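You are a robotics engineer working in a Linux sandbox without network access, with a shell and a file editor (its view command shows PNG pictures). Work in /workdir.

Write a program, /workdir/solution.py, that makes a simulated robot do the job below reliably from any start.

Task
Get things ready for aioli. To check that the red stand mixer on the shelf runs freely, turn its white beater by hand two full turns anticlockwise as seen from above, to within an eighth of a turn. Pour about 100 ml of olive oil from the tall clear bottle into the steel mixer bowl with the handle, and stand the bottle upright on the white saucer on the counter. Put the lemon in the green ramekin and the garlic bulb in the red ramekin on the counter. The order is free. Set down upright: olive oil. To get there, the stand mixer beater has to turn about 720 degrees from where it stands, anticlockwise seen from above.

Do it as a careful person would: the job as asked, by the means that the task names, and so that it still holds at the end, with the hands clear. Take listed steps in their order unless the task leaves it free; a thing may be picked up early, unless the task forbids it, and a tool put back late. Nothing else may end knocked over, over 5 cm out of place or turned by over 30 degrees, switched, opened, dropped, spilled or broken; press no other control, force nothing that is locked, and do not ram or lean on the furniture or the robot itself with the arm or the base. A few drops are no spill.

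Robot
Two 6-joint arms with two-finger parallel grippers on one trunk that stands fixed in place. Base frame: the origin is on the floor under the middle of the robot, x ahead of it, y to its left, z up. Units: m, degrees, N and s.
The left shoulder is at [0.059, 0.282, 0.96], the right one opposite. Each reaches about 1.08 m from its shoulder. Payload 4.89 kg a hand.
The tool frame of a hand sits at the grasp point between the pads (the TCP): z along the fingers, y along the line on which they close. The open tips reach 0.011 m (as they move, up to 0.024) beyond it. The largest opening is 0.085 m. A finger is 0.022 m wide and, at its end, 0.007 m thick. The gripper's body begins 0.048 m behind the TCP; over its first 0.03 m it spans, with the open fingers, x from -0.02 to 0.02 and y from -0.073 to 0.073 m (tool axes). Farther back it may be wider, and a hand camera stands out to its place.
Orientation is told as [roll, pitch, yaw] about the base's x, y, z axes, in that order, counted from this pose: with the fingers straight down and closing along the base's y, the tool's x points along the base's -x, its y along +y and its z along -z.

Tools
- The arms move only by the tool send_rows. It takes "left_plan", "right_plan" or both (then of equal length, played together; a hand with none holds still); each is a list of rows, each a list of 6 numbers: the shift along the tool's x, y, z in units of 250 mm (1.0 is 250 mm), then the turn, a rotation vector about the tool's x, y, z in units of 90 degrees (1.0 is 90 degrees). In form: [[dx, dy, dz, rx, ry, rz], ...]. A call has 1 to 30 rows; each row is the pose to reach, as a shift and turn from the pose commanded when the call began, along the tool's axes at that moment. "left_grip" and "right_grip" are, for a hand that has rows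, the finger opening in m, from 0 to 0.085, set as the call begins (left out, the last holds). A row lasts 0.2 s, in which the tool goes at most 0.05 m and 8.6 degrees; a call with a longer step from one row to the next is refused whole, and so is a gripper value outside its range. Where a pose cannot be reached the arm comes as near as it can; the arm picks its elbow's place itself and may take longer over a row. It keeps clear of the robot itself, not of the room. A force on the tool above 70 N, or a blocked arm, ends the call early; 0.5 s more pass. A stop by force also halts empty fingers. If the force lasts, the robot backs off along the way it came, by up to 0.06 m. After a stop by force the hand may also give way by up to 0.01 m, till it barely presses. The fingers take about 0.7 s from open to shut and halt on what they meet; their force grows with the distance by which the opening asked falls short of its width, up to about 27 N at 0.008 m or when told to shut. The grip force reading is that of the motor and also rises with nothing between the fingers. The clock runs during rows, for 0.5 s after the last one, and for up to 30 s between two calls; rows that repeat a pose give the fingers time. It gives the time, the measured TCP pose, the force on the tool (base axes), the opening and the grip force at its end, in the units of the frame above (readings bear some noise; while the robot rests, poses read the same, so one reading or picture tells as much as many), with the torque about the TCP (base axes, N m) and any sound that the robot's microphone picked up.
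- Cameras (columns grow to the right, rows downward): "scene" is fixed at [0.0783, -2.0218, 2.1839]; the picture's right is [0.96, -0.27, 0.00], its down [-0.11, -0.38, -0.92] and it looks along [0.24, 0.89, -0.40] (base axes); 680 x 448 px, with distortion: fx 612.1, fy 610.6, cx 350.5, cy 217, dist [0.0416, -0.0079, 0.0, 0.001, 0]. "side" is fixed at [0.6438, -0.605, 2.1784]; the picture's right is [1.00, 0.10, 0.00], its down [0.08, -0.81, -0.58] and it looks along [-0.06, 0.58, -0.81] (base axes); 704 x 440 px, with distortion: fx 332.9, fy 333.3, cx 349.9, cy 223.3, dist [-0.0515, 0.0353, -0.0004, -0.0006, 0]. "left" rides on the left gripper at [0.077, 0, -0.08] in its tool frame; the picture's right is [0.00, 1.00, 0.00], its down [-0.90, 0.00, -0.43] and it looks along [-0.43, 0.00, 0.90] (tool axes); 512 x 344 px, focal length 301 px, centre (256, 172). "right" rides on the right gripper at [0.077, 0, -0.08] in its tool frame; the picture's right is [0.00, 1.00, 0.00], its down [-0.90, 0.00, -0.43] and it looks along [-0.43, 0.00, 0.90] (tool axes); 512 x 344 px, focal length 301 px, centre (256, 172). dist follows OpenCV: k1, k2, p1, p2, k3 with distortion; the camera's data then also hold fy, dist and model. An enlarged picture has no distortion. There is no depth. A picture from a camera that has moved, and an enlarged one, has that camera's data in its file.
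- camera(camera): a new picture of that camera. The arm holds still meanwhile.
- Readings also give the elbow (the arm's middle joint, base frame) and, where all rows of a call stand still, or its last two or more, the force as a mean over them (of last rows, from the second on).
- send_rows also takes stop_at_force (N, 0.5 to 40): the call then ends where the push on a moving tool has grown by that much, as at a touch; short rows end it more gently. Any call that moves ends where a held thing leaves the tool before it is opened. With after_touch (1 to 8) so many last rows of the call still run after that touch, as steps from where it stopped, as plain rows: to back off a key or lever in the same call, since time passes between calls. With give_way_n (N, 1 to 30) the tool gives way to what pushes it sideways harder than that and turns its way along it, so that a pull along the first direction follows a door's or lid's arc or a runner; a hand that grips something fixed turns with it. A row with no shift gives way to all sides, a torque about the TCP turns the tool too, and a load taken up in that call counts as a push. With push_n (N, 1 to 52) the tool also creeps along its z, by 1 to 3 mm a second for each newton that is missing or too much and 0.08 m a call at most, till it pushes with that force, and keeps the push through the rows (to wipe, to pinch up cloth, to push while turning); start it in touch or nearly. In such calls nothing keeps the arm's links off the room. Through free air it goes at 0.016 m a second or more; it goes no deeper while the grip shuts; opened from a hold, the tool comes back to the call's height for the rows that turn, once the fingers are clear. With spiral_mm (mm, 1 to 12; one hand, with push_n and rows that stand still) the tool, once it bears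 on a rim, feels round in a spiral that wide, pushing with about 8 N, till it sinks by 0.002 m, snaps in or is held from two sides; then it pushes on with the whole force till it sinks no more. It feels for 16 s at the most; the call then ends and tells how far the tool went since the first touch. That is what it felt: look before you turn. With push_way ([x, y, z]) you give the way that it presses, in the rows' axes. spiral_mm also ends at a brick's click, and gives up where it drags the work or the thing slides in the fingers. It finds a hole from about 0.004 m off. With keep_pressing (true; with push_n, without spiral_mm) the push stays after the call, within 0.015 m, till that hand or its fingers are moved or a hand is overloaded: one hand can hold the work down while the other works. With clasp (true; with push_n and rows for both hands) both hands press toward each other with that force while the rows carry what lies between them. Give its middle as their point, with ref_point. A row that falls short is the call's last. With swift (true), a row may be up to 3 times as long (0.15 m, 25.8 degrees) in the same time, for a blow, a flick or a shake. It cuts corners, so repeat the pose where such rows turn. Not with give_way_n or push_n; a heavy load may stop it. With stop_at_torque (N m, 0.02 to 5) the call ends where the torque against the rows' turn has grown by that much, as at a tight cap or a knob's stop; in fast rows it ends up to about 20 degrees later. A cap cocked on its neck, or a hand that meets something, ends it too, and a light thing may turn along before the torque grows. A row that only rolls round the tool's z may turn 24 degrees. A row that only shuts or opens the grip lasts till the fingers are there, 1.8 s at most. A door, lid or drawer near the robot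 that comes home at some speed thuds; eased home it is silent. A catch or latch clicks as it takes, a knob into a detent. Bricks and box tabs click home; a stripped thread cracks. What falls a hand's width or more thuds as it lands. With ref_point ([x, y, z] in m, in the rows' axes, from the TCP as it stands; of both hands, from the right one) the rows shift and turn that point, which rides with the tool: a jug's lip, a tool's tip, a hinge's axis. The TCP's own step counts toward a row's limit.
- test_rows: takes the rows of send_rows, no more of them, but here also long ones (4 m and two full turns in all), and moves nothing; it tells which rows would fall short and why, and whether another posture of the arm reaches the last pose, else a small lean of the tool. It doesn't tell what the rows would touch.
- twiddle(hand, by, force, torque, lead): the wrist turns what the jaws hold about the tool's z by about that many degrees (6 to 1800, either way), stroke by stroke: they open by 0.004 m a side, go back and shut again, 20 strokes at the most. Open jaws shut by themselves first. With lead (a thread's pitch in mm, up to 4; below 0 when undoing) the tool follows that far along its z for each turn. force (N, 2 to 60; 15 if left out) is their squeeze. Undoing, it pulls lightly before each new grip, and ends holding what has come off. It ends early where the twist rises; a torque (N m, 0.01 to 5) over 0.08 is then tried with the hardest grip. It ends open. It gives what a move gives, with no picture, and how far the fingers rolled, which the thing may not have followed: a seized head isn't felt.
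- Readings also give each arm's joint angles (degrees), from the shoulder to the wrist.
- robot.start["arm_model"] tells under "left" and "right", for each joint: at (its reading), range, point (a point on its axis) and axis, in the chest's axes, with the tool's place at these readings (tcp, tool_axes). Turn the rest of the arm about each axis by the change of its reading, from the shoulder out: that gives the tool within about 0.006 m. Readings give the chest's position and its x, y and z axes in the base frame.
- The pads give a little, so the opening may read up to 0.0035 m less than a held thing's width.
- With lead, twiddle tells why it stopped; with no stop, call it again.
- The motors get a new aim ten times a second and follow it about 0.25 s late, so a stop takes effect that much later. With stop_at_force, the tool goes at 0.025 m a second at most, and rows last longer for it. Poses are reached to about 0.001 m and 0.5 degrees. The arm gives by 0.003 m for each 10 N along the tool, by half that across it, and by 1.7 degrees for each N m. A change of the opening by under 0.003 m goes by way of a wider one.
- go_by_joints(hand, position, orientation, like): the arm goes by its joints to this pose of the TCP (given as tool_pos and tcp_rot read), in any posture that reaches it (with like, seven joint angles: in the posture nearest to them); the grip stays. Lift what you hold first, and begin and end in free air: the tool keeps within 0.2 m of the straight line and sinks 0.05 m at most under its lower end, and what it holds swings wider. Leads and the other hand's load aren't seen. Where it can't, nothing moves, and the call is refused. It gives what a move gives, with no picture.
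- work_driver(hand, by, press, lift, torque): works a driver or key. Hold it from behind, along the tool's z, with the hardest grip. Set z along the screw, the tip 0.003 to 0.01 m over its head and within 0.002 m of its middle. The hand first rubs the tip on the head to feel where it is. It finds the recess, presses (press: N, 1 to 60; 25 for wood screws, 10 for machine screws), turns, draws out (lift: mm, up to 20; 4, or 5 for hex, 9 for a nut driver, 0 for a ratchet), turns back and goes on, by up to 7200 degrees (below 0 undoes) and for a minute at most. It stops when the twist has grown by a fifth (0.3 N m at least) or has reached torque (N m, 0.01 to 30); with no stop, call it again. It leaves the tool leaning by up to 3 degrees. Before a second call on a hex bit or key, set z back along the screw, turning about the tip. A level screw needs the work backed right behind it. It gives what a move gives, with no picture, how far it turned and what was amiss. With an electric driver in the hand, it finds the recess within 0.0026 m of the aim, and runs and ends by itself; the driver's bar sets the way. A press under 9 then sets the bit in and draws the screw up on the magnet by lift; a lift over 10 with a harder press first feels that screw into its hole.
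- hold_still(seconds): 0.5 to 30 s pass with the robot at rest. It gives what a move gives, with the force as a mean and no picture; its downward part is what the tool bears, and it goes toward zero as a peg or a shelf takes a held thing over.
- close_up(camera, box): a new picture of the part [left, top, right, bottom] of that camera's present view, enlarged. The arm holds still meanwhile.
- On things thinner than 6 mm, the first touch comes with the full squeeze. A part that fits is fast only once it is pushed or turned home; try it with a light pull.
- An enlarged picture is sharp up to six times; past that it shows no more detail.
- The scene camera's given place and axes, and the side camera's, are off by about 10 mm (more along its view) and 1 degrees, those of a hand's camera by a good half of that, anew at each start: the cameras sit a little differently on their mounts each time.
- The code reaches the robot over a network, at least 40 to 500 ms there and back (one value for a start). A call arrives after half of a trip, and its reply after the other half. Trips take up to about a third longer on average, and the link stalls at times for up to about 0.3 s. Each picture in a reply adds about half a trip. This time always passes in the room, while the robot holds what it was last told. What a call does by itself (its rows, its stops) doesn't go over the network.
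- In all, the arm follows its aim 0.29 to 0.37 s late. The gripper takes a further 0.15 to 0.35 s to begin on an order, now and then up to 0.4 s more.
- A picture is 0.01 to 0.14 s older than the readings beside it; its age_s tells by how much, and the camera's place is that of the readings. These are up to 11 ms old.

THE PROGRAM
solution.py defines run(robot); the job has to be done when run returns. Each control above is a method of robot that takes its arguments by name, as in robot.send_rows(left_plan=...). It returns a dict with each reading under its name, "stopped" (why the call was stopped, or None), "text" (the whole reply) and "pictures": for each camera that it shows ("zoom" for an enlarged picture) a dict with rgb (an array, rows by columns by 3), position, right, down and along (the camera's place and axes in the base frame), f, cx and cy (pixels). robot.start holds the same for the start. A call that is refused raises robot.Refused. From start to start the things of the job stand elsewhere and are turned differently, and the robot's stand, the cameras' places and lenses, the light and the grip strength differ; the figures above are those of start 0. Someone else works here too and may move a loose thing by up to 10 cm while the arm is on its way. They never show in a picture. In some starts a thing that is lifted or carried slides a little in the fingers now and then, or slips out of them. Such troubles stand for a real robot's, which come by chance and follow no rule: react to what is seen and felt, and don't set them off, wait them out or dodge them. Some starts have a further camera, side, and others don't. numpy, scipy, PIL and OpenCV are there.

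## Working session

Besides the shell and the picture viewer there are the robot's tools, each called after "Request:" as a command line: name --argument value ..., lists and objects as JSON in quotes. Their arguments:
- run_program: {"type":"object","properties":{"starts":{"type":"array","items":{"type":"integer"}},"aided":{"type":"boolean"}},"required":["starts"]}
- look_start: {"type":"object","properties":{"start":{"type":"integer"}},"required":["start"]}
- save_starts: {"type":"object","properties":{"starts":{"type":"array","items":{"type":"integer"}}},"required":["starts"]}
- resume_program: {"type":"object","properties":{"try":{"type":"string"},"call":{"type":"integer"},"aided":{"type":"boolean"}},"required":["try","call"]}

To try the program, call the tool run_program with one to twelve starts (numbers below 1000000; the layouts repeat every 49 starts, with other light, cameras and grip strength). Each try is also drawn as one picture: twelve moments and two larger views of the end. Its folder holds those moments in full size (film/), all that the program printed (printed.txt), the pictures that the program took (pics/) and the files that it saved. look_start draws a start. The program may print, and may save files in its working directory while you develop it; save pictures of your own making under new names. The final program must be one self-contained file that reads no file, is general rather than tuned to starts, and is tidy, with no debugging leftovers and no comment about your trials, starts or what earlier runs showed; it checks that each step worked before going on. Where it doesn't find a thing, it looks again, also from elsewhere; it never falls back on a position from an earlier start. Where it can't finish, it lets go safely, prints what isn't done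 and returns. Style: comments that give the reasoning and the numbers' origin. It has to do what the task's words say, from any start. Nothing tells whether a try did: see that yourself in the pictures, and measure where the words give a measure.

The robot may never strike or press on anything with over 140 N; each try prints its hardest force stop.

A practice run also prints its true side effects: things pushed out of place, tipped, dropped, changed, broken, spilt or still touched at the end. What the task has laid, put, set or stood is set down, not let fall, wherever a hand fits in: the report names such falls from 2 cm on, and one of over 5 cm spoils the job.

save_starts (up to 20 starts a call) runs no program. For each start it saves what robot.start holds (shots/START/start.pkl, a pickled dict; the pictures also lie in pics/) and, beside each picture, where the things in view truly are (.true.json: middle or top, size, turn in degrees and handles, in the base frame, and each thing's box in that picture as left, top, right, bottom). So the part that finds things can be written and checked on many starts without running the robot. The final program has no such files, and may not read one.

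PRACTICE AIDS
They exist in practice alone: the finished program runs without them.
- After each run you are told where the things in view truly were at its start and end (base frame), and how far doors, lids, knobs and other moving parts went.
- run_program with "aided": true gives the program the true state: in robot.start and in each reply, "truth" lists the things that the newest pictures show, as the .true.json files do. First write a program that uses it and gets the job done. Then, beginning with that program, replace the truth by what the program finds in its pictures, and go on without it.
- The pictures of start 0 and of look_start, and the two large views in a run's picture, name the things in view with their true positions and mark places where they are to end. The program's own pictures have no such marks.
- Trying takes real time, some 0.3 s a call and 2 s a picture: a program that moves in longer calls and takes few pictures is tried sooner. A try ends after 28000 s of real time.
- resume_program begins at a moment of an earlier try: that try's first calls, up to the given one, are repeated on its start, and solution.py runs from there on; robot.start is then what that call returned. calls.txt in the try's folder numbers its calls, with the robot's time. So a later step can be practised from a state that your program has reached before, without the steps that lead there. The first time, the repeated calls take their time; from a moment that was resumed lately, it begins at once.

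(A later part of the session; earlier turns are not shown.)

```bash
cd /workdir; sed -n 1,330p solution.py
```

```text
"""Get things ready for aioli.

The kitchen's furniture is known by its measures, but not where the robot stands in it, nor
where the loose things are: both are found in the pictures. Every move is planned with a
model of the arms against that furniture and those things, so either arm may do any step.

Units are m, N, s and radians. "Base" is the robot's frame. "Room" has its origin on the floor
under the beater's axis, u into the tiled wall and v to the left along it.
"""
import contextlib

import cv2
import numpy as np
from scipy import ndimage
from scipy.spatial.transform import Rotation

rad = np.radians
UP = np.array([0.0, 0.0, 1.0])
HANDS = ("left", "right")


class Stuck(Exception):
    """A step cannot go on as planned."""


class NoWay(Stuck):
    """No free way to a goal was found, so nothing has moved."""


def unit(v):
    return v / np.linalg.norm(v, axis=-1, keepdims=True)


def dot(a, b):
    return np.einsum("...i,...i->...", a, b)


def level(angle):
    """Horizontal unit vectors at these headings."""
    angle = np.asarray(angle, float)
    return np.stack([np.cos(angle), np.sin(angle), np.zeros_like(angle)], -1)


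def turn(axis, angle):
    """Rotation matrices about a unit axis."""
    vector = np.asarray(axis, float) * np.asarray(angle, float)[..., None]
    return Rotation.from_rotvec(vector.reshape(-1, 3)).as_matrix().reshape(vector.shape + (3,))


def tool_axes(y, z):
    """Tool orientations from the closing line y and the fingers' direction z."""
    y, z = np.broadcast_arrays(y, z)
    return np.stack([np.cross(y, z), y, z], -1)


def mesh(*values):
    """All combinations of the values, as one flat array for each."""
    return [m.ravel() for m in np.meshgrid(*values, indexing="ij")]


def wrap(angle, period=2 * np.pi):
    return (angle + period / 2) % period - period / 2


# ------------------------------------------------------------------------------- the arms
# Link lengths from robot.start["arm_model"]. The formulas are those of the right arm; the left
# is its mirror image in y.
SHOULDER = np.array([0.06, -0.42, 0.96])
UPPER_ARM, FOREARM, WRIST_ASIDE, WRIST_AHEAD, WRIST_TO_TCP = 0.425, 0.392, 0.134, 0.1, 0.242
MIRROR = {"right": np.array([1.0, 1.0, 1.0]), "left": np.array([1.0, -1.0, 1.0])}
FINGERS_DOWN = np.diag([-1.0, 1.0, -1.0])
# The joints' ranges less a margin. The elbow and the fifth joint also keep off their straight
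# positions, so that rows of tool poses lead the arm through one and the same posture.
JOINT_LOW = rad([-160, -85, 10, -58, 16, -167])
JOINT_HIGH = rad([160, 104, 158, 265, 149, 167])
# How far a joint's turn moves the hand, roughly (m per radian): the measure of a path's length.
JOINT_WEIGHT = np.array([0.7, 0.7, 0.55, 0.3, 0.3, 0.15])
OPEN = 0.085
CAMERA_IN_TOOL = np.array([0.077, 0.0, -0.08])
CAMERA_AXES = np.array([(0, 1, 0), (-0.9028, 0, -0.43), (-0.43, 0, 0.9028)])  # right, down, along


def forward(hand, q):
    """TCP positions, tool axes and the links (as capsules: end, end, radius) for joints q."""
    q1, q2, q3, q4, q5, q6 = np.moveaxis(np.asarray(q, float), -1, 0)
    out, aside = level(q1), level(q1 + np.pi / 2)

    def leaning(angle):
        return np.sin(angle)[..., None] * out + np.cos(angle)[..., None] * UP

    shoulder = SHOULDER + 0 * out
    elbow = shoulder + UPPER_ARM * leaning(q2)
    wrist1 = elbow + FOREARM * leaning(q2 + q3)
    ahead = leaning(q2 + q3 - q4 + np.pi / 2)
    wrist2 = wrist1 + WRIST_ASIDE * aside
    wrist3 = wrist2 + WRIST_AHEAD * ahead
    z = np.cos(q5)[..., None] * aside + np.sin(q5)[..., None] * np.cross(aside, ahead)
    y = np.sin(q6)[..., None] * ahead + np.cos(q6)[..., None] * np.cross(ahead, z)
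    # Radii of the housings as seen in the pictures, with 5 mm to spare.
    links = [(shoulder - 0.14 * UP, shoulder + 0.01 * UP, 0.07),
             (shoulder, shoulder + 0.15 * aside, 0.07),
             (shoulder + 0.138 * aside, elbow + 0.138 * aside, 0.058),
             (elbow + 0.15 * aside, elbow + 0.01 * aside, 0.068),
             (elbow + 0.007 * aside, wrist1 + 0.007 * aside, 0.048),
             (wrist1 - 0.025 * aside, wrist2, 0.048),
             (wrist2 - 0.025 * ahead, wrist3, 0.048),
             (wrist3 - 0.025 * z, wrist3 + 0.14 * z, 0.046)]
    m = MIRROR[hand]
    return ((wrist3 + WRIST_TO_TCP * z) * m, tool_axes(y * m * m[1], z * m),
            [(a * m, b * m, r) for a, b, r in links])


def inverse(hand, p, axes):
    """Joints for tool poses, in the elbow-up posture of the start; NaN where there are none."""
    m = MIRROR[hand]
    y, z = axes[..., 1] * m * m[1], axes[..., 2] * m
    reach = p * m - WRIST_TO_TCP * z - SHOULDER
    with np.errstate(invalid="ignore", divide="ignore"):
        q1 = (np.arctan2(reach[..., 1], reach[..., 0])
              - np.arcsin(WRIST_ASIDE / np.hypot(reach[..., 0], reach[..., 1])))
        out, aside = level(q1), level(q1 + np.pi / 2)
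        q5 = np.arccos(dot(z, aside))
        pitch = np.arctan2(-dot(z, out), -z[..., 2])
        ahead = np.cos(pitch)[..., None] * out - np.sin(pitch)[..., None] * UP
        q6 = np.arctan2(dot(y, ahead), dot(y, np.cross(ahead, z)))
        reach = reach - WRIST_AHEAD * ahead
        r, h = dot(reach, out), reach[..., 2]
        q3 = np.arccos((r * r + h * h - UPPER_ARM ** 2 - FOREARM ** 2) / (2 * UPPER_ARM * FOREARM))
        q2 = np.arctan2(r, h) - np.arctan2(FOREARM * np.sin(q3), UPPER_ARM + FOREARM * np.cos(q3))
    middle = (JOINT_LOW[3] + JOINT_HIGH[3]) / 2
    q = np.stack([wrap(q1), q2, q3, wrap(q2 + q3 - pitch - middle) + middle, q5, q6], -1)
    q[~np.all((q >= JOINT_LOW) & (q <= JOINT_HIGH), -1)] = np.nan
    return q


def finger_reach(opening):
    """How far the tips stand beyond the TCP: 11 mm open, 24 mm shut, on an arc between."""
    return 0.024 - 0.013 * (opening / OPEN) ** 2


def hand_balls(opening):
    """The gripper as balls (x, y, z, radius) in the tool frame."""
    half, tip = opening / 2, finger_reach(opening)
    balls = [(0, 0, -0.085, 0.04),  # palm
             (0.086, 0, -0.095, 0.019), (0.06, 0, -0.11, 0.012),  # camera and its stalk
             (-0.042, 0, -0.095, 0.027)]  # the box on the back of the hand
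    for s in (-1, 1):
        balls += [(0, s * (0.03 + 0.55 * half), -0.063, 0.023),  # knuckle
                  (0, s * (half + 0.014), tip - 0.048, 0.016)]
        # A finger's end is 22 by 7 mm: small balls along its two edges.
        balls += [(x, s * (half + r), tip - back, r) for x in (-0.0075, 0.0075)
                  for back, r in ((0.0035, 0.0035), (0.013, 0.004), (0.024, 0.0055))]
    return np.array(balls)


def to_segment(points, a, b):
    """Distances from points to segments."""
    along = b - a
    t = np.clip(dot(points - a, along) / np.maximum(dot(along, along), 1e-12), 0, 1)
    off = points - a - t[..., None] * along
    return np.sqrt(dot(off, off))


# ---------------------------------------------------------------------------- the kitchen
# Measures of the fixed furniture in the room frame, triangulated from hand-camera pictures.
COUNTER_Z = 0.87
COUNTER_U = (-0.42, 0.26)
SINKS = [(-0.25, -0.045, -0.255, -0.015), (-0.27, 0.095, -1.075, -0.465)]  # u, u, v, v
SHELF_U, SHELF_Z = -0.063, 1.344
BAY_V = (-0.283, 0.23)
ROOM_BOXES = np.array([  # u, u, v, v, z, z
    (COUNTER_U[0], 1, -3, 1, 0, COUNTER_Z),  # the counter comes first
    (COUNTER_U[1], 1, -3, 1, 0, 3),  # tiled wall
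    (-3, 1, 0.30, 1, 0, 3),  # window wall with its frames
    (-3, 0.1, 0.265, 1, 0.985, 1.09),  # sill and window handle
    (SHELF_U, 1, -3, 1, SHELF_Z, 1.39),  # lowest shelf board
    (SHELF_U, 1, -3, BAY_V[0], SHELF_Z, 3), (SHELF_U, 1, BAY_V[1], 1, SHELF_Z, 3),
    (SHELF_U, 1, -3, 1, 1.84, 3), (0.075, 1, -3, 1, SHELF_Z, 3),  # around the mixer's bay
    (-0.115, 1, -0.115, 0.115, 1.385, 1.43),  # the mixer's foot
    (-0.045, 1, -0.06, 0.06, 1.605, 1.8), (-0.115, 1, -0.06, 0.06, 1.65, 1.8),  # head, handle
    (-0.05, 1, 0.12, 0.23, 1.39, 1.445),  # its plug
    (0.03, 1, -0.283, -0.09, 1.39, 1.5),  # the spare bowl beside it
    (-0.12, 1, -1.4, -1.1, 0, 1.06)])  # soap and sponge
ROOM_RODS = [  # end, end, radius
    ((0.05, 0.117, 0.87), (0.05, 0.117, 1.13), 0.062),  # paper towels
    ((-0.046, -0.135, 0.87), (-0.046, -0.135, 0.925), 0.026),  # drinking water tap
    ((-0.046, -0.135, 0.92), (-0.046, -0.135, 1.05), 0.013),
    ((-0.055, -0.135, 1.06), (-0.085, -0.135, 1.082), 0.018),
    ((-0.105, -0.135, 1.082), (-0.135, -0.135, 1.06), 0.018),
    ((-0.145, -0.135, 1.05), (-0.145, -0.135, 0.985), 0.015),
    ((-0.046, -0.135, 0.92), (-0.046, -0.19, 0.92), 0.016),  # its lever
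    ((-0.046, -0.187, 0.92), (-0.046, -0.2, 1.01), 0.009),
    ((0.2, -0.79, 0.87), (0.2, -0.79, 1.2), 0.04),  # mixer tap
    ((0.2, -0.79, 0.93), (0.2, -0.87, 1.0), 0.035),
    ((0.2, -0.79, 1.2), (0.03, -0.79, 1.2), 0.05),
    ((0.012, -0.79, 1.2), (0.012, -0.79, 1.06), 0.025)]
# The robot's own table and camera mast, in the base frame.
TABLE = np.array([(-0.16, 0.2, -0.57, 0.57, 0, 0.81)])
MAST = [((-0.1, 0, 0.8), (-0.1, 0, 1.5), 0.05), ((-0.07, 0, 1.55), (-0.02, 0, 1.54), 0.09)]

# The loose things, measured in the same way and all taken as round about an upright axis.
BOTTLE_PROFILE = np.array([  # height over its foot, radius
    (0.0, 0.0345), (0.105, 0.0345), (0.125, 0.031), (0.145, 0.027), (0.165, 0.023),
    (0.183, 0.018), (0.195, 0.013), (0.238, 0.013), (0.24, 0.017), (0.257, 0.016),
    (0.262, 0.004), (0.305, 0.004)])
BOTTLE_HEIGHT = BOTTLE_PROFILE[-1, 0]
SHORT_OF_AXIS = 0.003  # where the TCP holds the bottle, so that the palm stays clear of the glass
BOWL_RADIUS = 0.1
SAUCER_RADIUS, SAUCER_FLOOR_Z = 0.088, 0.883
RAMEKIN_RIM_Z, RAMEKIN_FLOOR_Z = 0.922, 0.881
FRUIT_SIZE = {"lemon": (0.084, 0.058, 0.057), "garlic": (0.056, 0.056, 0.051)}
RAMEKIN_WALL = [((0.0435, 0.87), (0.0435, 0.9195), 0.003)]
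SECTIONS = {  # strokes (radius, z) to (radius, z) with a thickness, turned about the axis
    "bottle": [((0, 0.87), (0, 0.98), 0.035), ((0, 0.98), (0, 1.03), 0.027),
               ((0, 1.03), (0, 1.12), 0.018), ((0, 1.12), (0, 1.172), 0.006)],
    "bowl": [((0.06, 0.88), (0.095, 0.95), 0.004), ((0.095, 0.95), (0.1, 1.017), 0.004),
             ((0.12, 0.945), (0.125, 0.99), 0.012)],  # the handle, wherever it points
    "saucer": [((0, 0.88), (0.083, 0.889), 0.006)],
    "green ramekin": RAMEKIN_WALL, "red ramekin": RAMEKIN_WALL,
    "lemon": [((0, 0.899), (0.013, 0.899), 0.029)],
    "garlic": [((0, 0.888), (0, 0.894), 0.028)]}


def to_boxes(points, boxes):
    """Distance from points to the nearest of some boxes (below 0 inside)."""
    nearest = np.inf
    x, y, z = (np.ascontiguousarray(points[..., i]) for i in range(3))
    for x0, x1, y0, y1, z0, z1 in boxes:
        dx, dy, dz = np.maximum(x0 - x, x - x1), np.maximum(y0 - y, y - y1), np.maximum(z0 - z, z - z1)
        outside = np.sqrt(np.maximum(dx, 0) ** 2 + np.maximum(dy, 0) ** 2 + np.maximum(dz, 0) ** 2)
        nearest = np.minimum(nearest, outside + np.minimum(np.maximum(np.maximum(dx, dy), dz), 0))
    return nearest


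class World:
    """What is known so far: the room's place, the things' places and the state of the arms."""

    def __init__(self):
        self.origin, self.yaw = np.zeros(3), 0.0
        self.doubt = 0.03  # how far off the room's place is while it rests on the first pictures
        self.things = {}  # name: the point on the counter under its middle
        self.joints = {}
        self.opening = dict.fromkeys(HANDS, OPEN)
        self.load = dict.fromkeys(HANDS)  # balls, in the tool frame, of what a hand holds
        self.mounts = {}  # how each hand's camera sits off its given place
        self.casts = {}  # and how its tones differ from the usual ones
        self.unseen = {"bottle", "bowl"}  # the tall things, until a look of its own has shown each

    def stand_at(self, stand):
        """Take the robot to stand at (u, v) in the room, with that heading."""
        self.yaw = -stand[2]
        self.origin = -turn(UP, self.yaw) @ (stand * [1, 1, 0])

    def to_room(self, p):
        return (p - self.origin) @ turn(UP, self.yaw)

    def to_base(self, p):
        return np.asarray(p, float) @ turn(UP, self.yaw).T + self.origin

    def distance(self, points, skip=()):
        """Distance from points to the furniture and to the things that are not skipped."""
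        room = self.to_room(points)
        d = to_boxes(room, ROOM_BOXES[1:])
        for a, b, r in ROOM_RODS + ([] if "beater" in skip else [(1.5 * UP, 1.56 * UP, 0.06)]):
            d = np.minimum(d, to_segment(room, np.array(a), np.array(b)) - r)
        d -= self.doubt
        if "counter" not in skip:
            d = np.minimum(d, to_boxes(room, ROOM_BOXES[:1]))
        if self.unseen and "unknown" not in skip:
            # Until the tall things are found, they may stand anywhere on the counter.
            d = np.minimum(d, to_boxes(room, [(COUNTER_U[0] - self.doubt, 1, -3, 1, 0, COUNTER_Z + BOTTLE_HEIGHT)]))
        for name, at in self.things.items():
            if name not in skip:
                flat = np.stack([np.hypot(points[..., 0] - at[0], points[..., 1] - at[1]),
                                 points[..., 2] - at[2] + COUNTER_Z], -1)
                for a, b, r in SECTIONS[name]:
                    d = np.minimum(d, to_segment(flat, np.array(a), np.array(b)) - r)
        return d

    def body(self, hand):
        """Capsules around an arm as it stands, with its hand and load."""
        p, axes, links = forward(hand, self.joints[hand])
        balls = [(0, y, z, 0.035) for y in (-0.045, 0.045) for z in (-0.06, -0.01)] + [(0.07, 0, -0.095, 0.035)]
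        if self.load[hand] is not None:
            balls += list(self.load[hand])
        return links + [(p + axes @ b[:3], p + axes @ b[:3], b[3]) for b in map(np.array, balls)]

    def to_robot(self, points, hand):
        """Distance from points to the robot's table, its mast and the arm other than this."""
        d = to_boxes(points, TABLE)
        for a, b, r in MAST + self.body(other(hand)):
            d = np.minimum(d, to_segment(points, np.asarray(a), np.asarray(b)) - r)
        return d

    def gap(self, hand, q, skip=(), opening=None, load=False):
        """For each set of joints, how near the arm, hand and load come to anything (-1: no pose)."""
        q = np.asarray(q, float)
        flat = q.reshape(-1, 6)
        result = np.full(len(flat), -1.0)
        valid = np.flatnonzero(~np.isnan(flat[:, 0]))
        balls = hand_balls(self.opening[hand] if opening is None else opening)
        load = self.load[hand] if load is False else load
        if load is not None:
            balls = np.vstack([balls, load])
        for i in range(0, len(valid), 400):  # in portions that fit the processor's cache
            p, axes, links = forward(hand, flat[valid[i:i + 400]])
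            centres, radii = [], []
            for (a, b, r), count in zip(links[2:], (7, 3, 9, 4, 4, 5)):
                centres.append(a[:, None] + np.linspace(0, 1, count)[:, None] * (b - a)[:, None])
                radii += [r] * count
            centres.append(p[:, None] + balls[:, :3] @ np.swapaxes(axes, 1, 2))
            centres, radii = np.concatenate(centres, 1), np.concatenate([radii, balls[:, 3]])
            d = np.minimum(self.distance(centres, skip), self.to_robot(centres, hand)) - radii
            # The arm against itself: the shoulder, upper arm and forearm, each against the balls of
            # the wrist and hand from the first that is not its neighbour.
            for link, first in ((0, 19), (1, 19), (2, 23), (4, 28)):
                a, b, r = links[link]
                own = to_segment(centres[:, first:], a[:, None], b[:, None]) - r - radii[first:]
                d[:, first:] = np.minimum(d[:, first:], own)
            result[valid[i:i + 400]] = d.min(1)
        return result.reshape(q.shape[:-1])


def other(hand):
    return "left" if hand == "right" else "right"


def find_path(start, goal, is_free, draw, weight, rng):
    """A polyline through free states (RRT-Connect, then shortened), or None."""
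```

```bash
cd /workdir; sed -n 330,700p solution.py
```

```text
    def line(a, b):
        count = int(np.linalg.norm((b - a) * weight) / 0.012) + 2
        return a + np.linspace(0, 1, count)[1:, None] * (b - a)

    def grow(tree, target, limit):
        nodes, parents = tree
        near = int(np.argmin(np.linalg.norm((np.array(nodes) - target) * weight, axis=1)))
        states = line(nodes[near], target)
        free = is_free(states[:limit])
        count = len(free) if free.all() else int(np.argmin(free))
        if count:
            nodes.append(states[count - 1])
            parents.append(near)
        return count, count == len(states)

    def branch(tree):
        chain, i = [], len(tree[0]) - 1
        while i >= 0:
            chain.append(tree[0][i])
            i = tree[1][i]
        return chain

    if is_free(line(start, goal)).all():
        return np.array([start, goal])
    trees = ([start], [-1]), ([goal], [-1])
    for attempt in range(700):
        this, that = trees[attempt % 2], trees[1 - attempt % 2]
        # Narrow ways mostly run near the straight one, so the draws are pulled toward it by a random share.
        straight = start + rng.random() * (goal - start)
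        if grow(this, straight + rng.random() * (draw() - straight), 20)[0] and grow(that, this[0][-1], None)[1]:
            break
    else:
        return None
    path = branch(trees[0])[::-1] + branch(trees[1])[1:]
    for _ in range(40):
        if len(path) < 3:
            break
        i, j = np.sort(rng.choice(len(path) - 1, 2, replace=False))
        a, b = (path[k] + rng.random() * (path[k + 1] - path[k]) for k in (i, j))
        if is_free(line(a, b)).all():
            path = path[:i + 1] + [a, b] + path[j + 1:]


def densify(path, weight):
    """The states along a polyline, some 4 mm apart."""
    length = np.concatenate([[0], np.cumsum(np.linalg.norm(np.diff(path, axis=0) * weight, axis=1))])
    s = np.linspace(0, length[-1], int(length[-1] / 0.004) + 2)
    return np.stack([np.interp(s, length, column) for column in path.T], -1)


# --------------------------------------------------------------------------------- seeing
class View:
    """A picture with its camera: where points appear in it, and where the robot hides them."""

    def __init__(self, picture, world, hand=None):
        self.hand, self.rgb, self.casts, self.cache = hand, picture["rgb"], world.casts, {}
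        # Pixel numbers count from the middle of the first pixel here, not from its corner.
        self.focal = np.array([picture["f"], picture.get("fy", picture["f"])])
        self.middle = np.array([picture["cx"], picture["cy"]]) - 0.5
        if "dist" in picture:
            lens = np.array([[self.focal[0], 0, self.middle[0]], [0, self.focal[1], self.middle[1]], [0, 0, 1]])
            self.rgb = cv2.undistort(self.rgb, lens, np.array(picture["dist"]))
        self.given = np.array(picture["position"]), np.array([picture[k] for k in ("right", "down", "along")])
        self.balls = [(p, r) for h in HANDS for a, b, r in world.body(h)[:8 if h == hand else None]
                      for p in np.linspace(a, b, int(np.linalg.norm(b - a) / r) + 2)]
        self.balls += [(p, r) for a, b, r in MAST for p in np.linspace(a, b, 15)]
        if hand:
            own = hand_balls(world.opening[hand])[4:]
            if world.load[hand] is not None:
                own = np.vstack([own, world.load[hand]])
            in_camera = (own[:, :3] - CAMERA_IN_TOOL) @ CAMERA_AXES.T
            self.balls += zip(self.given[0] + in_camera @ self.given[1], own[:, 3] + 0.003)
        self.mount(world.mounts.get(hand, np.zeros(6)))

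    def mount(self, error):
        """Correct the camera's place by a shift and a rotation vector along its own axes."""
        position, axes = self.given
        self.eye = position + error[:3] @ axes
        self.axes = Rotation.from_rotvec(error[3:]).as_matrix().T @ axes
        rays = self.rays(4)
        centres = np.array([p for p, r in self.balls]) - self.eye
        radii = np.array([r for p, r in self.balls])
        along = rays @ centres.T
        self.free = ~((along > 0) & (dot(centres, centres) - along ** 2 < radii ** 2)).any(-1)

    def rays(self, step):
        """Unit rays through the middles of blocks of step by step pixels."""
        rows, columns = (np.arange(n // step) * step + (step - 1) / 2 for n in self.rgb.shape[:2])
        flat = (np.stack(np.meshgrid(columns, rows), -1) - self.middle) / self.focal
        return unit(flat @ self.axes[:2] + self.axes[2])

    def blocks(self):
        """The rays and tones of those blocks of 4 by 4 pixels that the robot does not hide."""
        small = cv2.resize(self.rgb, self.free.shape[::-1], interpolation=cv2.INTER_AREA)
        return self.rays(4)[self.free], tones(small[self.free])

    def project(self, points):
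        """Pixels (column, row) of points, and whether the picture shows what is there."""
        local = (points - self.eye) @ self.axes.T
        pixels = local[..., :2] / np.maximum(local[..., 2:], 1e-3) * self.focal + self.middle
        block = np.clip(pixels / 4, 0, np.array(self.free.shape[::-1]) - 1).astype(int)
        inside = ((pixels > 2) & (pixels < np.array(self.rgb.shape[1::-1]) - 3)).all(-1)
        return pixels, inside & (local[..., 2] > 0.02) & self.free[block[..., 1], block[..., 0]]

    def edges(self, blur):
        """Edges as vectors of up to unit length at twice their direction, so that sides don't count."""
        if blur not in self.cache:
            # Logarithms make a step independent of the exposure; the 12 keeps the grain of dark parts down.
            logs = cv2.GaussianBlur(np.log(self.rgb + np.float32(12)), (0, 0), 0.7)
            down, across = np.gradient(logs, axis=(0, 1))
            xx, xy, yy = (cv2.GaussianBlur((a * b).mean(2), (0, 0), 0.7)
                          for a, b in ((across, across), (across, down), (down, down)))
            field = np.dstack([yy - xx, -2 * xy]) / (xx + yy + 0.06 ** 2)[..., None]
            self.cache[blur] = cv2.GaussianBlur(field, (0, 0), blur) if blur else field
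        return self.cache[blur]

    def share(self, colour):
        """For each pixel, from 0 to 1, how well it keeps within a colour's least and most tones."""
        key = tuple(colour)
        if key not in self.cache:
            seen = tones(cv2.GaussianBlur(self.rgb, (0, 0), 1))
            # The camera's cast widens the range rather than shifting it, since overexposed white has none.
            cast = self.casts.get(self.hand, np.zeros(3))
            least, most = np.float32(np.add(colour, [np.minimum(cast, 0), np.maximum(cast, 0)]))
            beyond = (seen - np.clip(seen, least, most)) / np.float32([0.3, 0.05, 0.12])
            self.cache[key] = cv2.GaussianBlur(np.exp(-dot(beyond, beyond)), (0, 0), 1)
        return self.cache[key]


def sample(image, pixels):
    flat = pixels.reshape(-1, pixels.shape[-2], 2).astype(np.float32)
    return cv2.remap(image, flat, None, cv2.INTER_LINEAR).reshape(pixels.shape[:-1] + image.shape[2:])


def along_edges(field, a, b):
    """How well short strokes from pixels a to pixels b lie along a picture's edges (-1 to 1)."""
    x, y = np.moveaxis(b - a, -1, 0)
    edge = sample(field, (a + b) / 2)
    return (edge[..., 0] * (x * x - y * y) + edge[..., 1] * 2 * x * y) / (x * x + y * y + 1e-9)


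def strokes(corners, count):
    """The starts and ends of short strokes along straight lines between pairs of corners."""
    corners = np.asarray(corners, float)
    points = np.linspace(corners[:, 0], corners[:, 1], count + 1)
    return np.array([points[:-1].reshape(-1, 3), points[1:].reshape(-1, 3)])


def optimise(score, start, spread, rounds=8, count=200):
    """Parameters near start with the best score, which takes many at once (cross-entropy method)."""
    rng = np.random.default_rng(0)
    mean, scatter = np.asarray(start, float), np.diag(np.square(spread))
    for _ in range(rounds):
        tries = np.vstack([mean, rng.multivariate_normal(mean, scatter, count)])
        best = tries[np.argsort(score(tries))[-count // 10:]]
        mean, scatter = best.mean(0), 0.15 * scatter + np.cov(best.T)
    return mean


# The edges of an open finger's pad that its camera sees, in the tool frame.
PAD_EDGES = 0.001 * np.array([
    [(10.5, 50, -25), (10.5, 50, 7.6)], [(10.5, 44, -25), (10.5, 44, 7.6)],
    [(10.6, 44.5, -25.9), (10.6, 49.5, -25.9)], [(9.4, 43.5, 10.9), (9.4, 49, 10.9)],
    [(6.4, 42.5, 11.6), (-7.6, 42.5, 11.5)], [(-11.5, 42.5, 6.5), (-11.5, 42.5, -19.5)]])


def find_mount(views):
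    """How a hand's camera sits off its given place, from the open fingers in its pictures."""
    pads = (strokes(np.vstack([PAD_EDGES, PAD_EDGES * [1, -1, 1]]), 8) - CAMERA_IN_TOOL) @ CAMERA_AXES.T
    doubt = np.array([0.004, 0.004, 0.009, *rad([0.4, 0.4, 0.4])])  # as stated for these cameras

    def score(errors, field):
        local = (pads[:, None] - errors[:, None, :3]) @ Rotation.from_rotvec(errors[:, 3:]).as_matrix()
        pixels = local[..., :2] / local[..., 2:] * views[0].focal + views[0].middle
        return along_edges(field, *pixels).mean(-1) - 0.002 * ((errors / doubt) ** 2).sum(-1)

    error = np.zeros(6)
    for blur, share in ((2.5, 1.2), (0, 0.3)):
        # What lies behind the fingers differs from picture to picture and averages out.
        field = np.mean([view.edges(blur) for view in views], 0)
        error = optimise(lambda errors: score(errors, field), error, share * doubt, 14, 1000)
    return error


# Flat faces of the furniture (u, u, v, v, z, z) with their usual colours. A later one covers an earlier.
ROOM_FACES = [
    ((-9, 9, -9, 9, 0, 0), (45, 39, 32)),  # floor
    ((-9, 9, 0.315, 0.315, 0, 3), (46, 33, 21)),  # brick wall
    ((-1.15, 0, 0.315, 0.315, 1.0, 3), (9, 12, 12)),  # window frame
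    ((-1.04, -0.2, 0.315, 0.315, 1.06, 3), (47, 52, 38)),  # sash
    ((-0.98, -0.27, 0.315, 0.315, 1.13, 3), (110, 130, 145)),  # glass
    ((-0.39, -0.39, -3, 1, 0, COUNTER_Z), (78, 46, 20)),  # cabinets
    ((*COUNTER_U, -3, 1, COUNTER_Z, COUNTER_Z), (30, 27, 20)),
    *(((*sink, COUNTER_Z, COUNTER_Z), (85, 80, 66)) for sink in SINKS),
    ((0.26, 0.26, -3, 1, COUNTER_Z, 3), (65, 57, 29)),  # tiles
    ((SHELF_U, SHELF_U, -3, 1, SHELF_Z, 3), (78, 49, 28)),  # open shelves
    *(((SHELF_U, SHELF_U, *bar), (130, 80, 40))  # their lowest board and their posts
      for bar in ((-3, 1, SHELF_Z, 1.39), (-0.41, -0.283, SHELF_Z, 3), (-1.33, -1.21, SHELF_Z, 3)))]


def tones(rgb):
    """Colours as (brightness, redness, blueness): logarithms, to which exposure and colour cast only add."""
    red, green, blue = np.moveaxis(np.log(np.asarray(rgb, np.float32) + 6), -1, 0)
    return np.stack([(red + green) / 2, red - green, blue - green], -1)


def faces_seen(stands, eye, rays):
    """For each of the robot's possible stands in the room (u, v, heading), the face that each ray meets."""
    rotations = turn(UP, stands[:, 2]).astype(np.float32)
    eyes = (rotations @ eye + stands * [1, 1, 0]).astype(np.float32).T[..., None]
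    rays = np.moveaxis(rotations @ rays.T.astype(np.float32), 1, 0)
    nearest, face = np.full(rays.shape[1:], np.inf, np.float32), np.zeros(rays.shape[1:], int)
    for index, (box, _) in enumerate(ROOM_FACES):
        low, high = np.float32(box[::2]), np.float32(box[1::2])
        normal = np.argmin(high - low)
        with np.errstate(divide="ignore", invalid="ignore"):
            far = (low[normal] - eyes[normal]) / rays[normal]
            hit = (far > 0) & (far <= nearest)
            for axis in {0, 1, 2} - {normal}:
                at = eyes[axis] + far * rays[axis]
                hit &= (at > low[axis]) & (at < high[axis])
        nearest[hit], face[hit] = far[hit], index
    return face


def find_room(views, near=None):
    """The robot's stand in the room (u, v, heading) from which the furniture looks as in the pictures."""
    rng = np.random.default_rng(0)
    weight = np.float32([1, 3, 2])  # shade changes the brightness far more than the hue
    expected = tones([colour for _, colour in ROOM_FACES]) * weight
    probes = []
    for view in views:
        rays, seen = view.blocks()
        order = rng.permutation(len(rays))
        probes.append((view.eye, rays[order], seen[order] * weight))

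    def score(stands, count):
        total = 0
        for eye, rays, seen in probes:
            misfit = seen[:count] - expected[faces_seen(stands, eye, rays[:count])]
            misfit -= misfit.mean(1, keepdims=True)
            total -= np.log(1 + dot(misfit, misfit) / 0.5).mean(1)  # forgiving: much is not in the model
        return total

    if near is None:
        # Anywhere on the floor from which the counter can be reached, facing any way.
        stands = rng.uniform([-1.3, -1.3, -np.pi], [-0.5, 0.2, np.pi], (8000, 3))
        scores = np.concatenate([score(part, 400) for part in np.split(stands, 40)])
        rough = np.array([optimise(lambda s: score(s, 400), stand, [0.08, 0.08, 0.08], 5, 100)
                          for stand in stands[np.argsort(scores)[-6:]]])
        near = rough[np.argmax(score(rough, 4000))]
    return optimise(lambda s: score(s, 4000), near, [0.03, 0.03, 0.025], 7, 100)


def find_cast(views, stand):
    """How much redder and bluer than usual the furniture is in these pictures of one camera."""
    expected, misfits = tones([colour for _, colour in ROOM_FACES]), []
    for view in views:
        rays, seen = view.blocks()
        misfits.append(seen - expected[faces_seen(stand[None], view.eye, rays)[0]])
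    return np.median(np.vstack(misfits), 0) * [0, 1, 1]


# A thing's looks are curves, each a function of the places tried (x, y, z of its foot, heading)
# and of the camera's place. Points that are NaN do not show from there.
def ring(height, radius, arc=180):
    """A level circle, or the part of it within so many degrees of the side that faces the camera."""
    def curve(at, eye):
        facing = np.arctan2(eye[1] - at[:, 1:2], eye[0] - at[:, :1])
        return at[:, None, :3] + height * UP + radius * level(facing + rad(np.linspace(-arc, arc, arc // 5 + 1)))
    return curve


def flank(profile, side, share=1.0):
    """One side of a round body's outline, or a line at that share of its width."""
    height = np.linspace(profile[0][0], profile[-1][0], 17)
    radius = np.interp(height, *np.transpose(profile))

    def curve(at, eye):
        x, y, z = (eye - at[:, :3]).T[..., None]
        with np.errstate(invalid="ignore"):  # where the line of sight is a tangent
            aside = np.arccos((radius + np.gradient(radius, height) * (z - height)) / np.hypot(x, y))
        return at[:, None, :3] + height[:, None] * UP + share * radius[:, None] * level(np.arctan2(y, x) + side * aside)
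    return curve


def oval(height, half_axes, share=1.0):
    """The outline of an ellipsoid that lies along its heading: that of a unit ball, stretched."""
    def curve(at, eye):
        stretch, centre = turn(UP, at[:, 3]) * half_axes, at[:, :3] + height * UP
        sight = np.linalg.solve(stretch, (eye - centre)[..., None])[:, None, :, 0]
        squared, across = dot(sight, sight)[..., None], unit(np.cross(sight, [0.01, 1, 0]))
        around = np.linspace(0, 2 * np.pi, 37)[:, None]
        circle = np.cos(around) * across + np.sin(around) * np.cross(unit(sight), across)
        outline = sight / squared + np.sqrt(1 - 1 / squared) * circle
        return centre[:, None] + share * outline @ np.swapaxes(stretch, 1, 2)
    return curve


def wire(corners, aside):
    """A line beside a wire that is bent at these corners (along the heading, height) in an upright plane."""
    length = np.concatenate([[0], np.cumsum(np.linalg.norm(np.diff(corners, axis=0), axis=1))])
    out, height = (np.interp(np.arange(0, length[-1], 0.006), length, c)[:, None] for c in np.transpose(corners))

    def curve(at, eye):
        middle = at[:, None, :3] + out * level(at[:, 3:]) + height * UP
        return middle + aside * unit(np.cross(np.gradient(middle, axis=1), middle - eye))
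    return curve


# The least and the most of each tone, as measured in pictures of these things.
YELLOW, WHITE = [(4.7, 0.08, -4), (6, 0.28, -1.1)], [(4.7, 0.0, -0.26), (6, 0.12, 0.02)]
GREEN, RED = [(3.4, -0.4, -2.5), (5, -0.15, -0.7)], [(3, 0.75, -0.4), (5.2, 4, 0.3)]
BEIGE, STEEL = [(4.1, 0.17, -0.65), (5.3, 0.33, -0.34)], [(3.8, 0.0, -0.2), (5.5, 0.15, 0.06)]
OIL, ENAMEL = [(4.3, -0.02, -0.55), (5.1, 0.11, -0.23)], [(5, -0.03, -0.12), (6, 0.1, 0.1)]
EDGE = None
LEMON, GARLIC = (0.0285, (0.039, 0.029, 0.029)), (0.0155, (0.028, 0.028, 0.021))
BELLY = [(0.015, 0.0345), (0.105, 0.0345)]
WING = np.array([  # one half of the beater's frame: distance from its axis, height
    (0, 1.564), (0.035, 1.561), (0.047, 1.557), (0.052, 1.548), (0.052, 1.505), (0.047, 1.491), (0, 1.456)])
WIRE_RADIUS = 0.0042


def ramekin(colour, wrong):
    wall, rim = ring(0.03, 0.045, 60), ring(0.051, 0.0445)
    return [(ring(0.052, 0.046), EDGE, 0.2), (ring(0.052, 0.042), EDGE, 0.2), (ring(0.004, 0.0445, 80), EDGE, 0.1),
            (wall, colour, 0.25), (rim, colour, 0.25), (ring(0.052, 0.035), BEIGE, 0.2),
            (wall, wrong, -0.3), (rim, wrong, -0.3)]


LOOKS = {  # curve, what lies along it, weight (below 0 where that colour should have ended)
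    "saucer": [(ring(0.024, SAUCER_RADIUS), EDGE, 0.5), (ring(0.022, 0.073), WHITE, 0.35),
               (ring(0.013, 0.035), WHITE, 0.15), (ring(0.024, 0.105), WHITE, -0.4)],
    "lemon": [(oval(*LEMON), EDGE, 0.4), (oval(*LEMON, 0.8), YELLOW, 0.4), (oval(*LEMON, 0.4), YELLOW, 0.2),
              (oval(*LEMON, 1.25), YELLOW, -0.4)],
    "green ramekin": ramekin(GREEN, RED),
    "red ramekin": ramekin(RED, GREEN),
    "garlic": [(oval(*GARLIC), EDGE, 0.5), (oval(*GARLIC, 0.8), WHITE, 0.4), (oval(*GARLIC, 0.4), WHITE, 0.25),
               (oval(*GARLIC, 1.25), WHITE, -0.35), (oval(*GARLIC, 1.7), WHITE, -0.2)],
    "bowl": [(ring(0.149, BOWL_RADIUS), EDGE, 0.9), (ring(0.149, 0.088), STEEL, 0.2),
             (ring(0.149, 0.112), STEEL, -0.1)],
    "bottle": [(ring(0.002, 0.034, 80), EDGE, 0.2)] + [
        part for side in (1, -1) for part in (
            (flank(BOTTLE_PROFILE[:6], side), EDGE, 0.3), (flank(BELLY, side, 0.6), OIL, 0.2),
            (flank(BELLY, side, 1.35), OIL, -0.15))],
    "beater": [part for corners, weight in ((WING, 0.2), (WING * [-1, 1], 0.2), (WING[[0, -1]], 0.1)) for part in (
        (wire(corners, 0), ENAMEL, weight), (wire(corners, WIRE_RADIUS), EDGE, weight / 2),
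        (wire(corners, -WIRE_RADIUS), EDGE, weight / 2))]}


def likeness(name, view, at, slack):
    """How much the picture looks like the thing at each place (up to about 1), and the share of it in view.

    slack is how far off (m) the places may be.
    """
    blur = int(np.clip(0.6 * slack * view.focal[0] / np.linalg.norm(at[:, :3].mean(0) - view.eye), 0, 4))
    total, shown, whole = 0, 0, 0
    for curve, what, weight in LOOKS[name]:
        pixels, seen = view.project(np.nan_to_num(curve(at, view.eye), nan=9))
        if what is EDGE:
            seen = seen[:, 1:] & seen[:, :-1]
            value = along_edges(view.edges(blur), pixels[:, :-1], pixels[:, 1:]) * (1 + 0.25 * blur)
        else:
            value = sample(view.share(what), pixels)
        total += weight * (value * seen).mean(1)
        shown += max(weight, 0) * seen.mean(1)
        whole += max(weight, 0)
    return total, shown / whole
```

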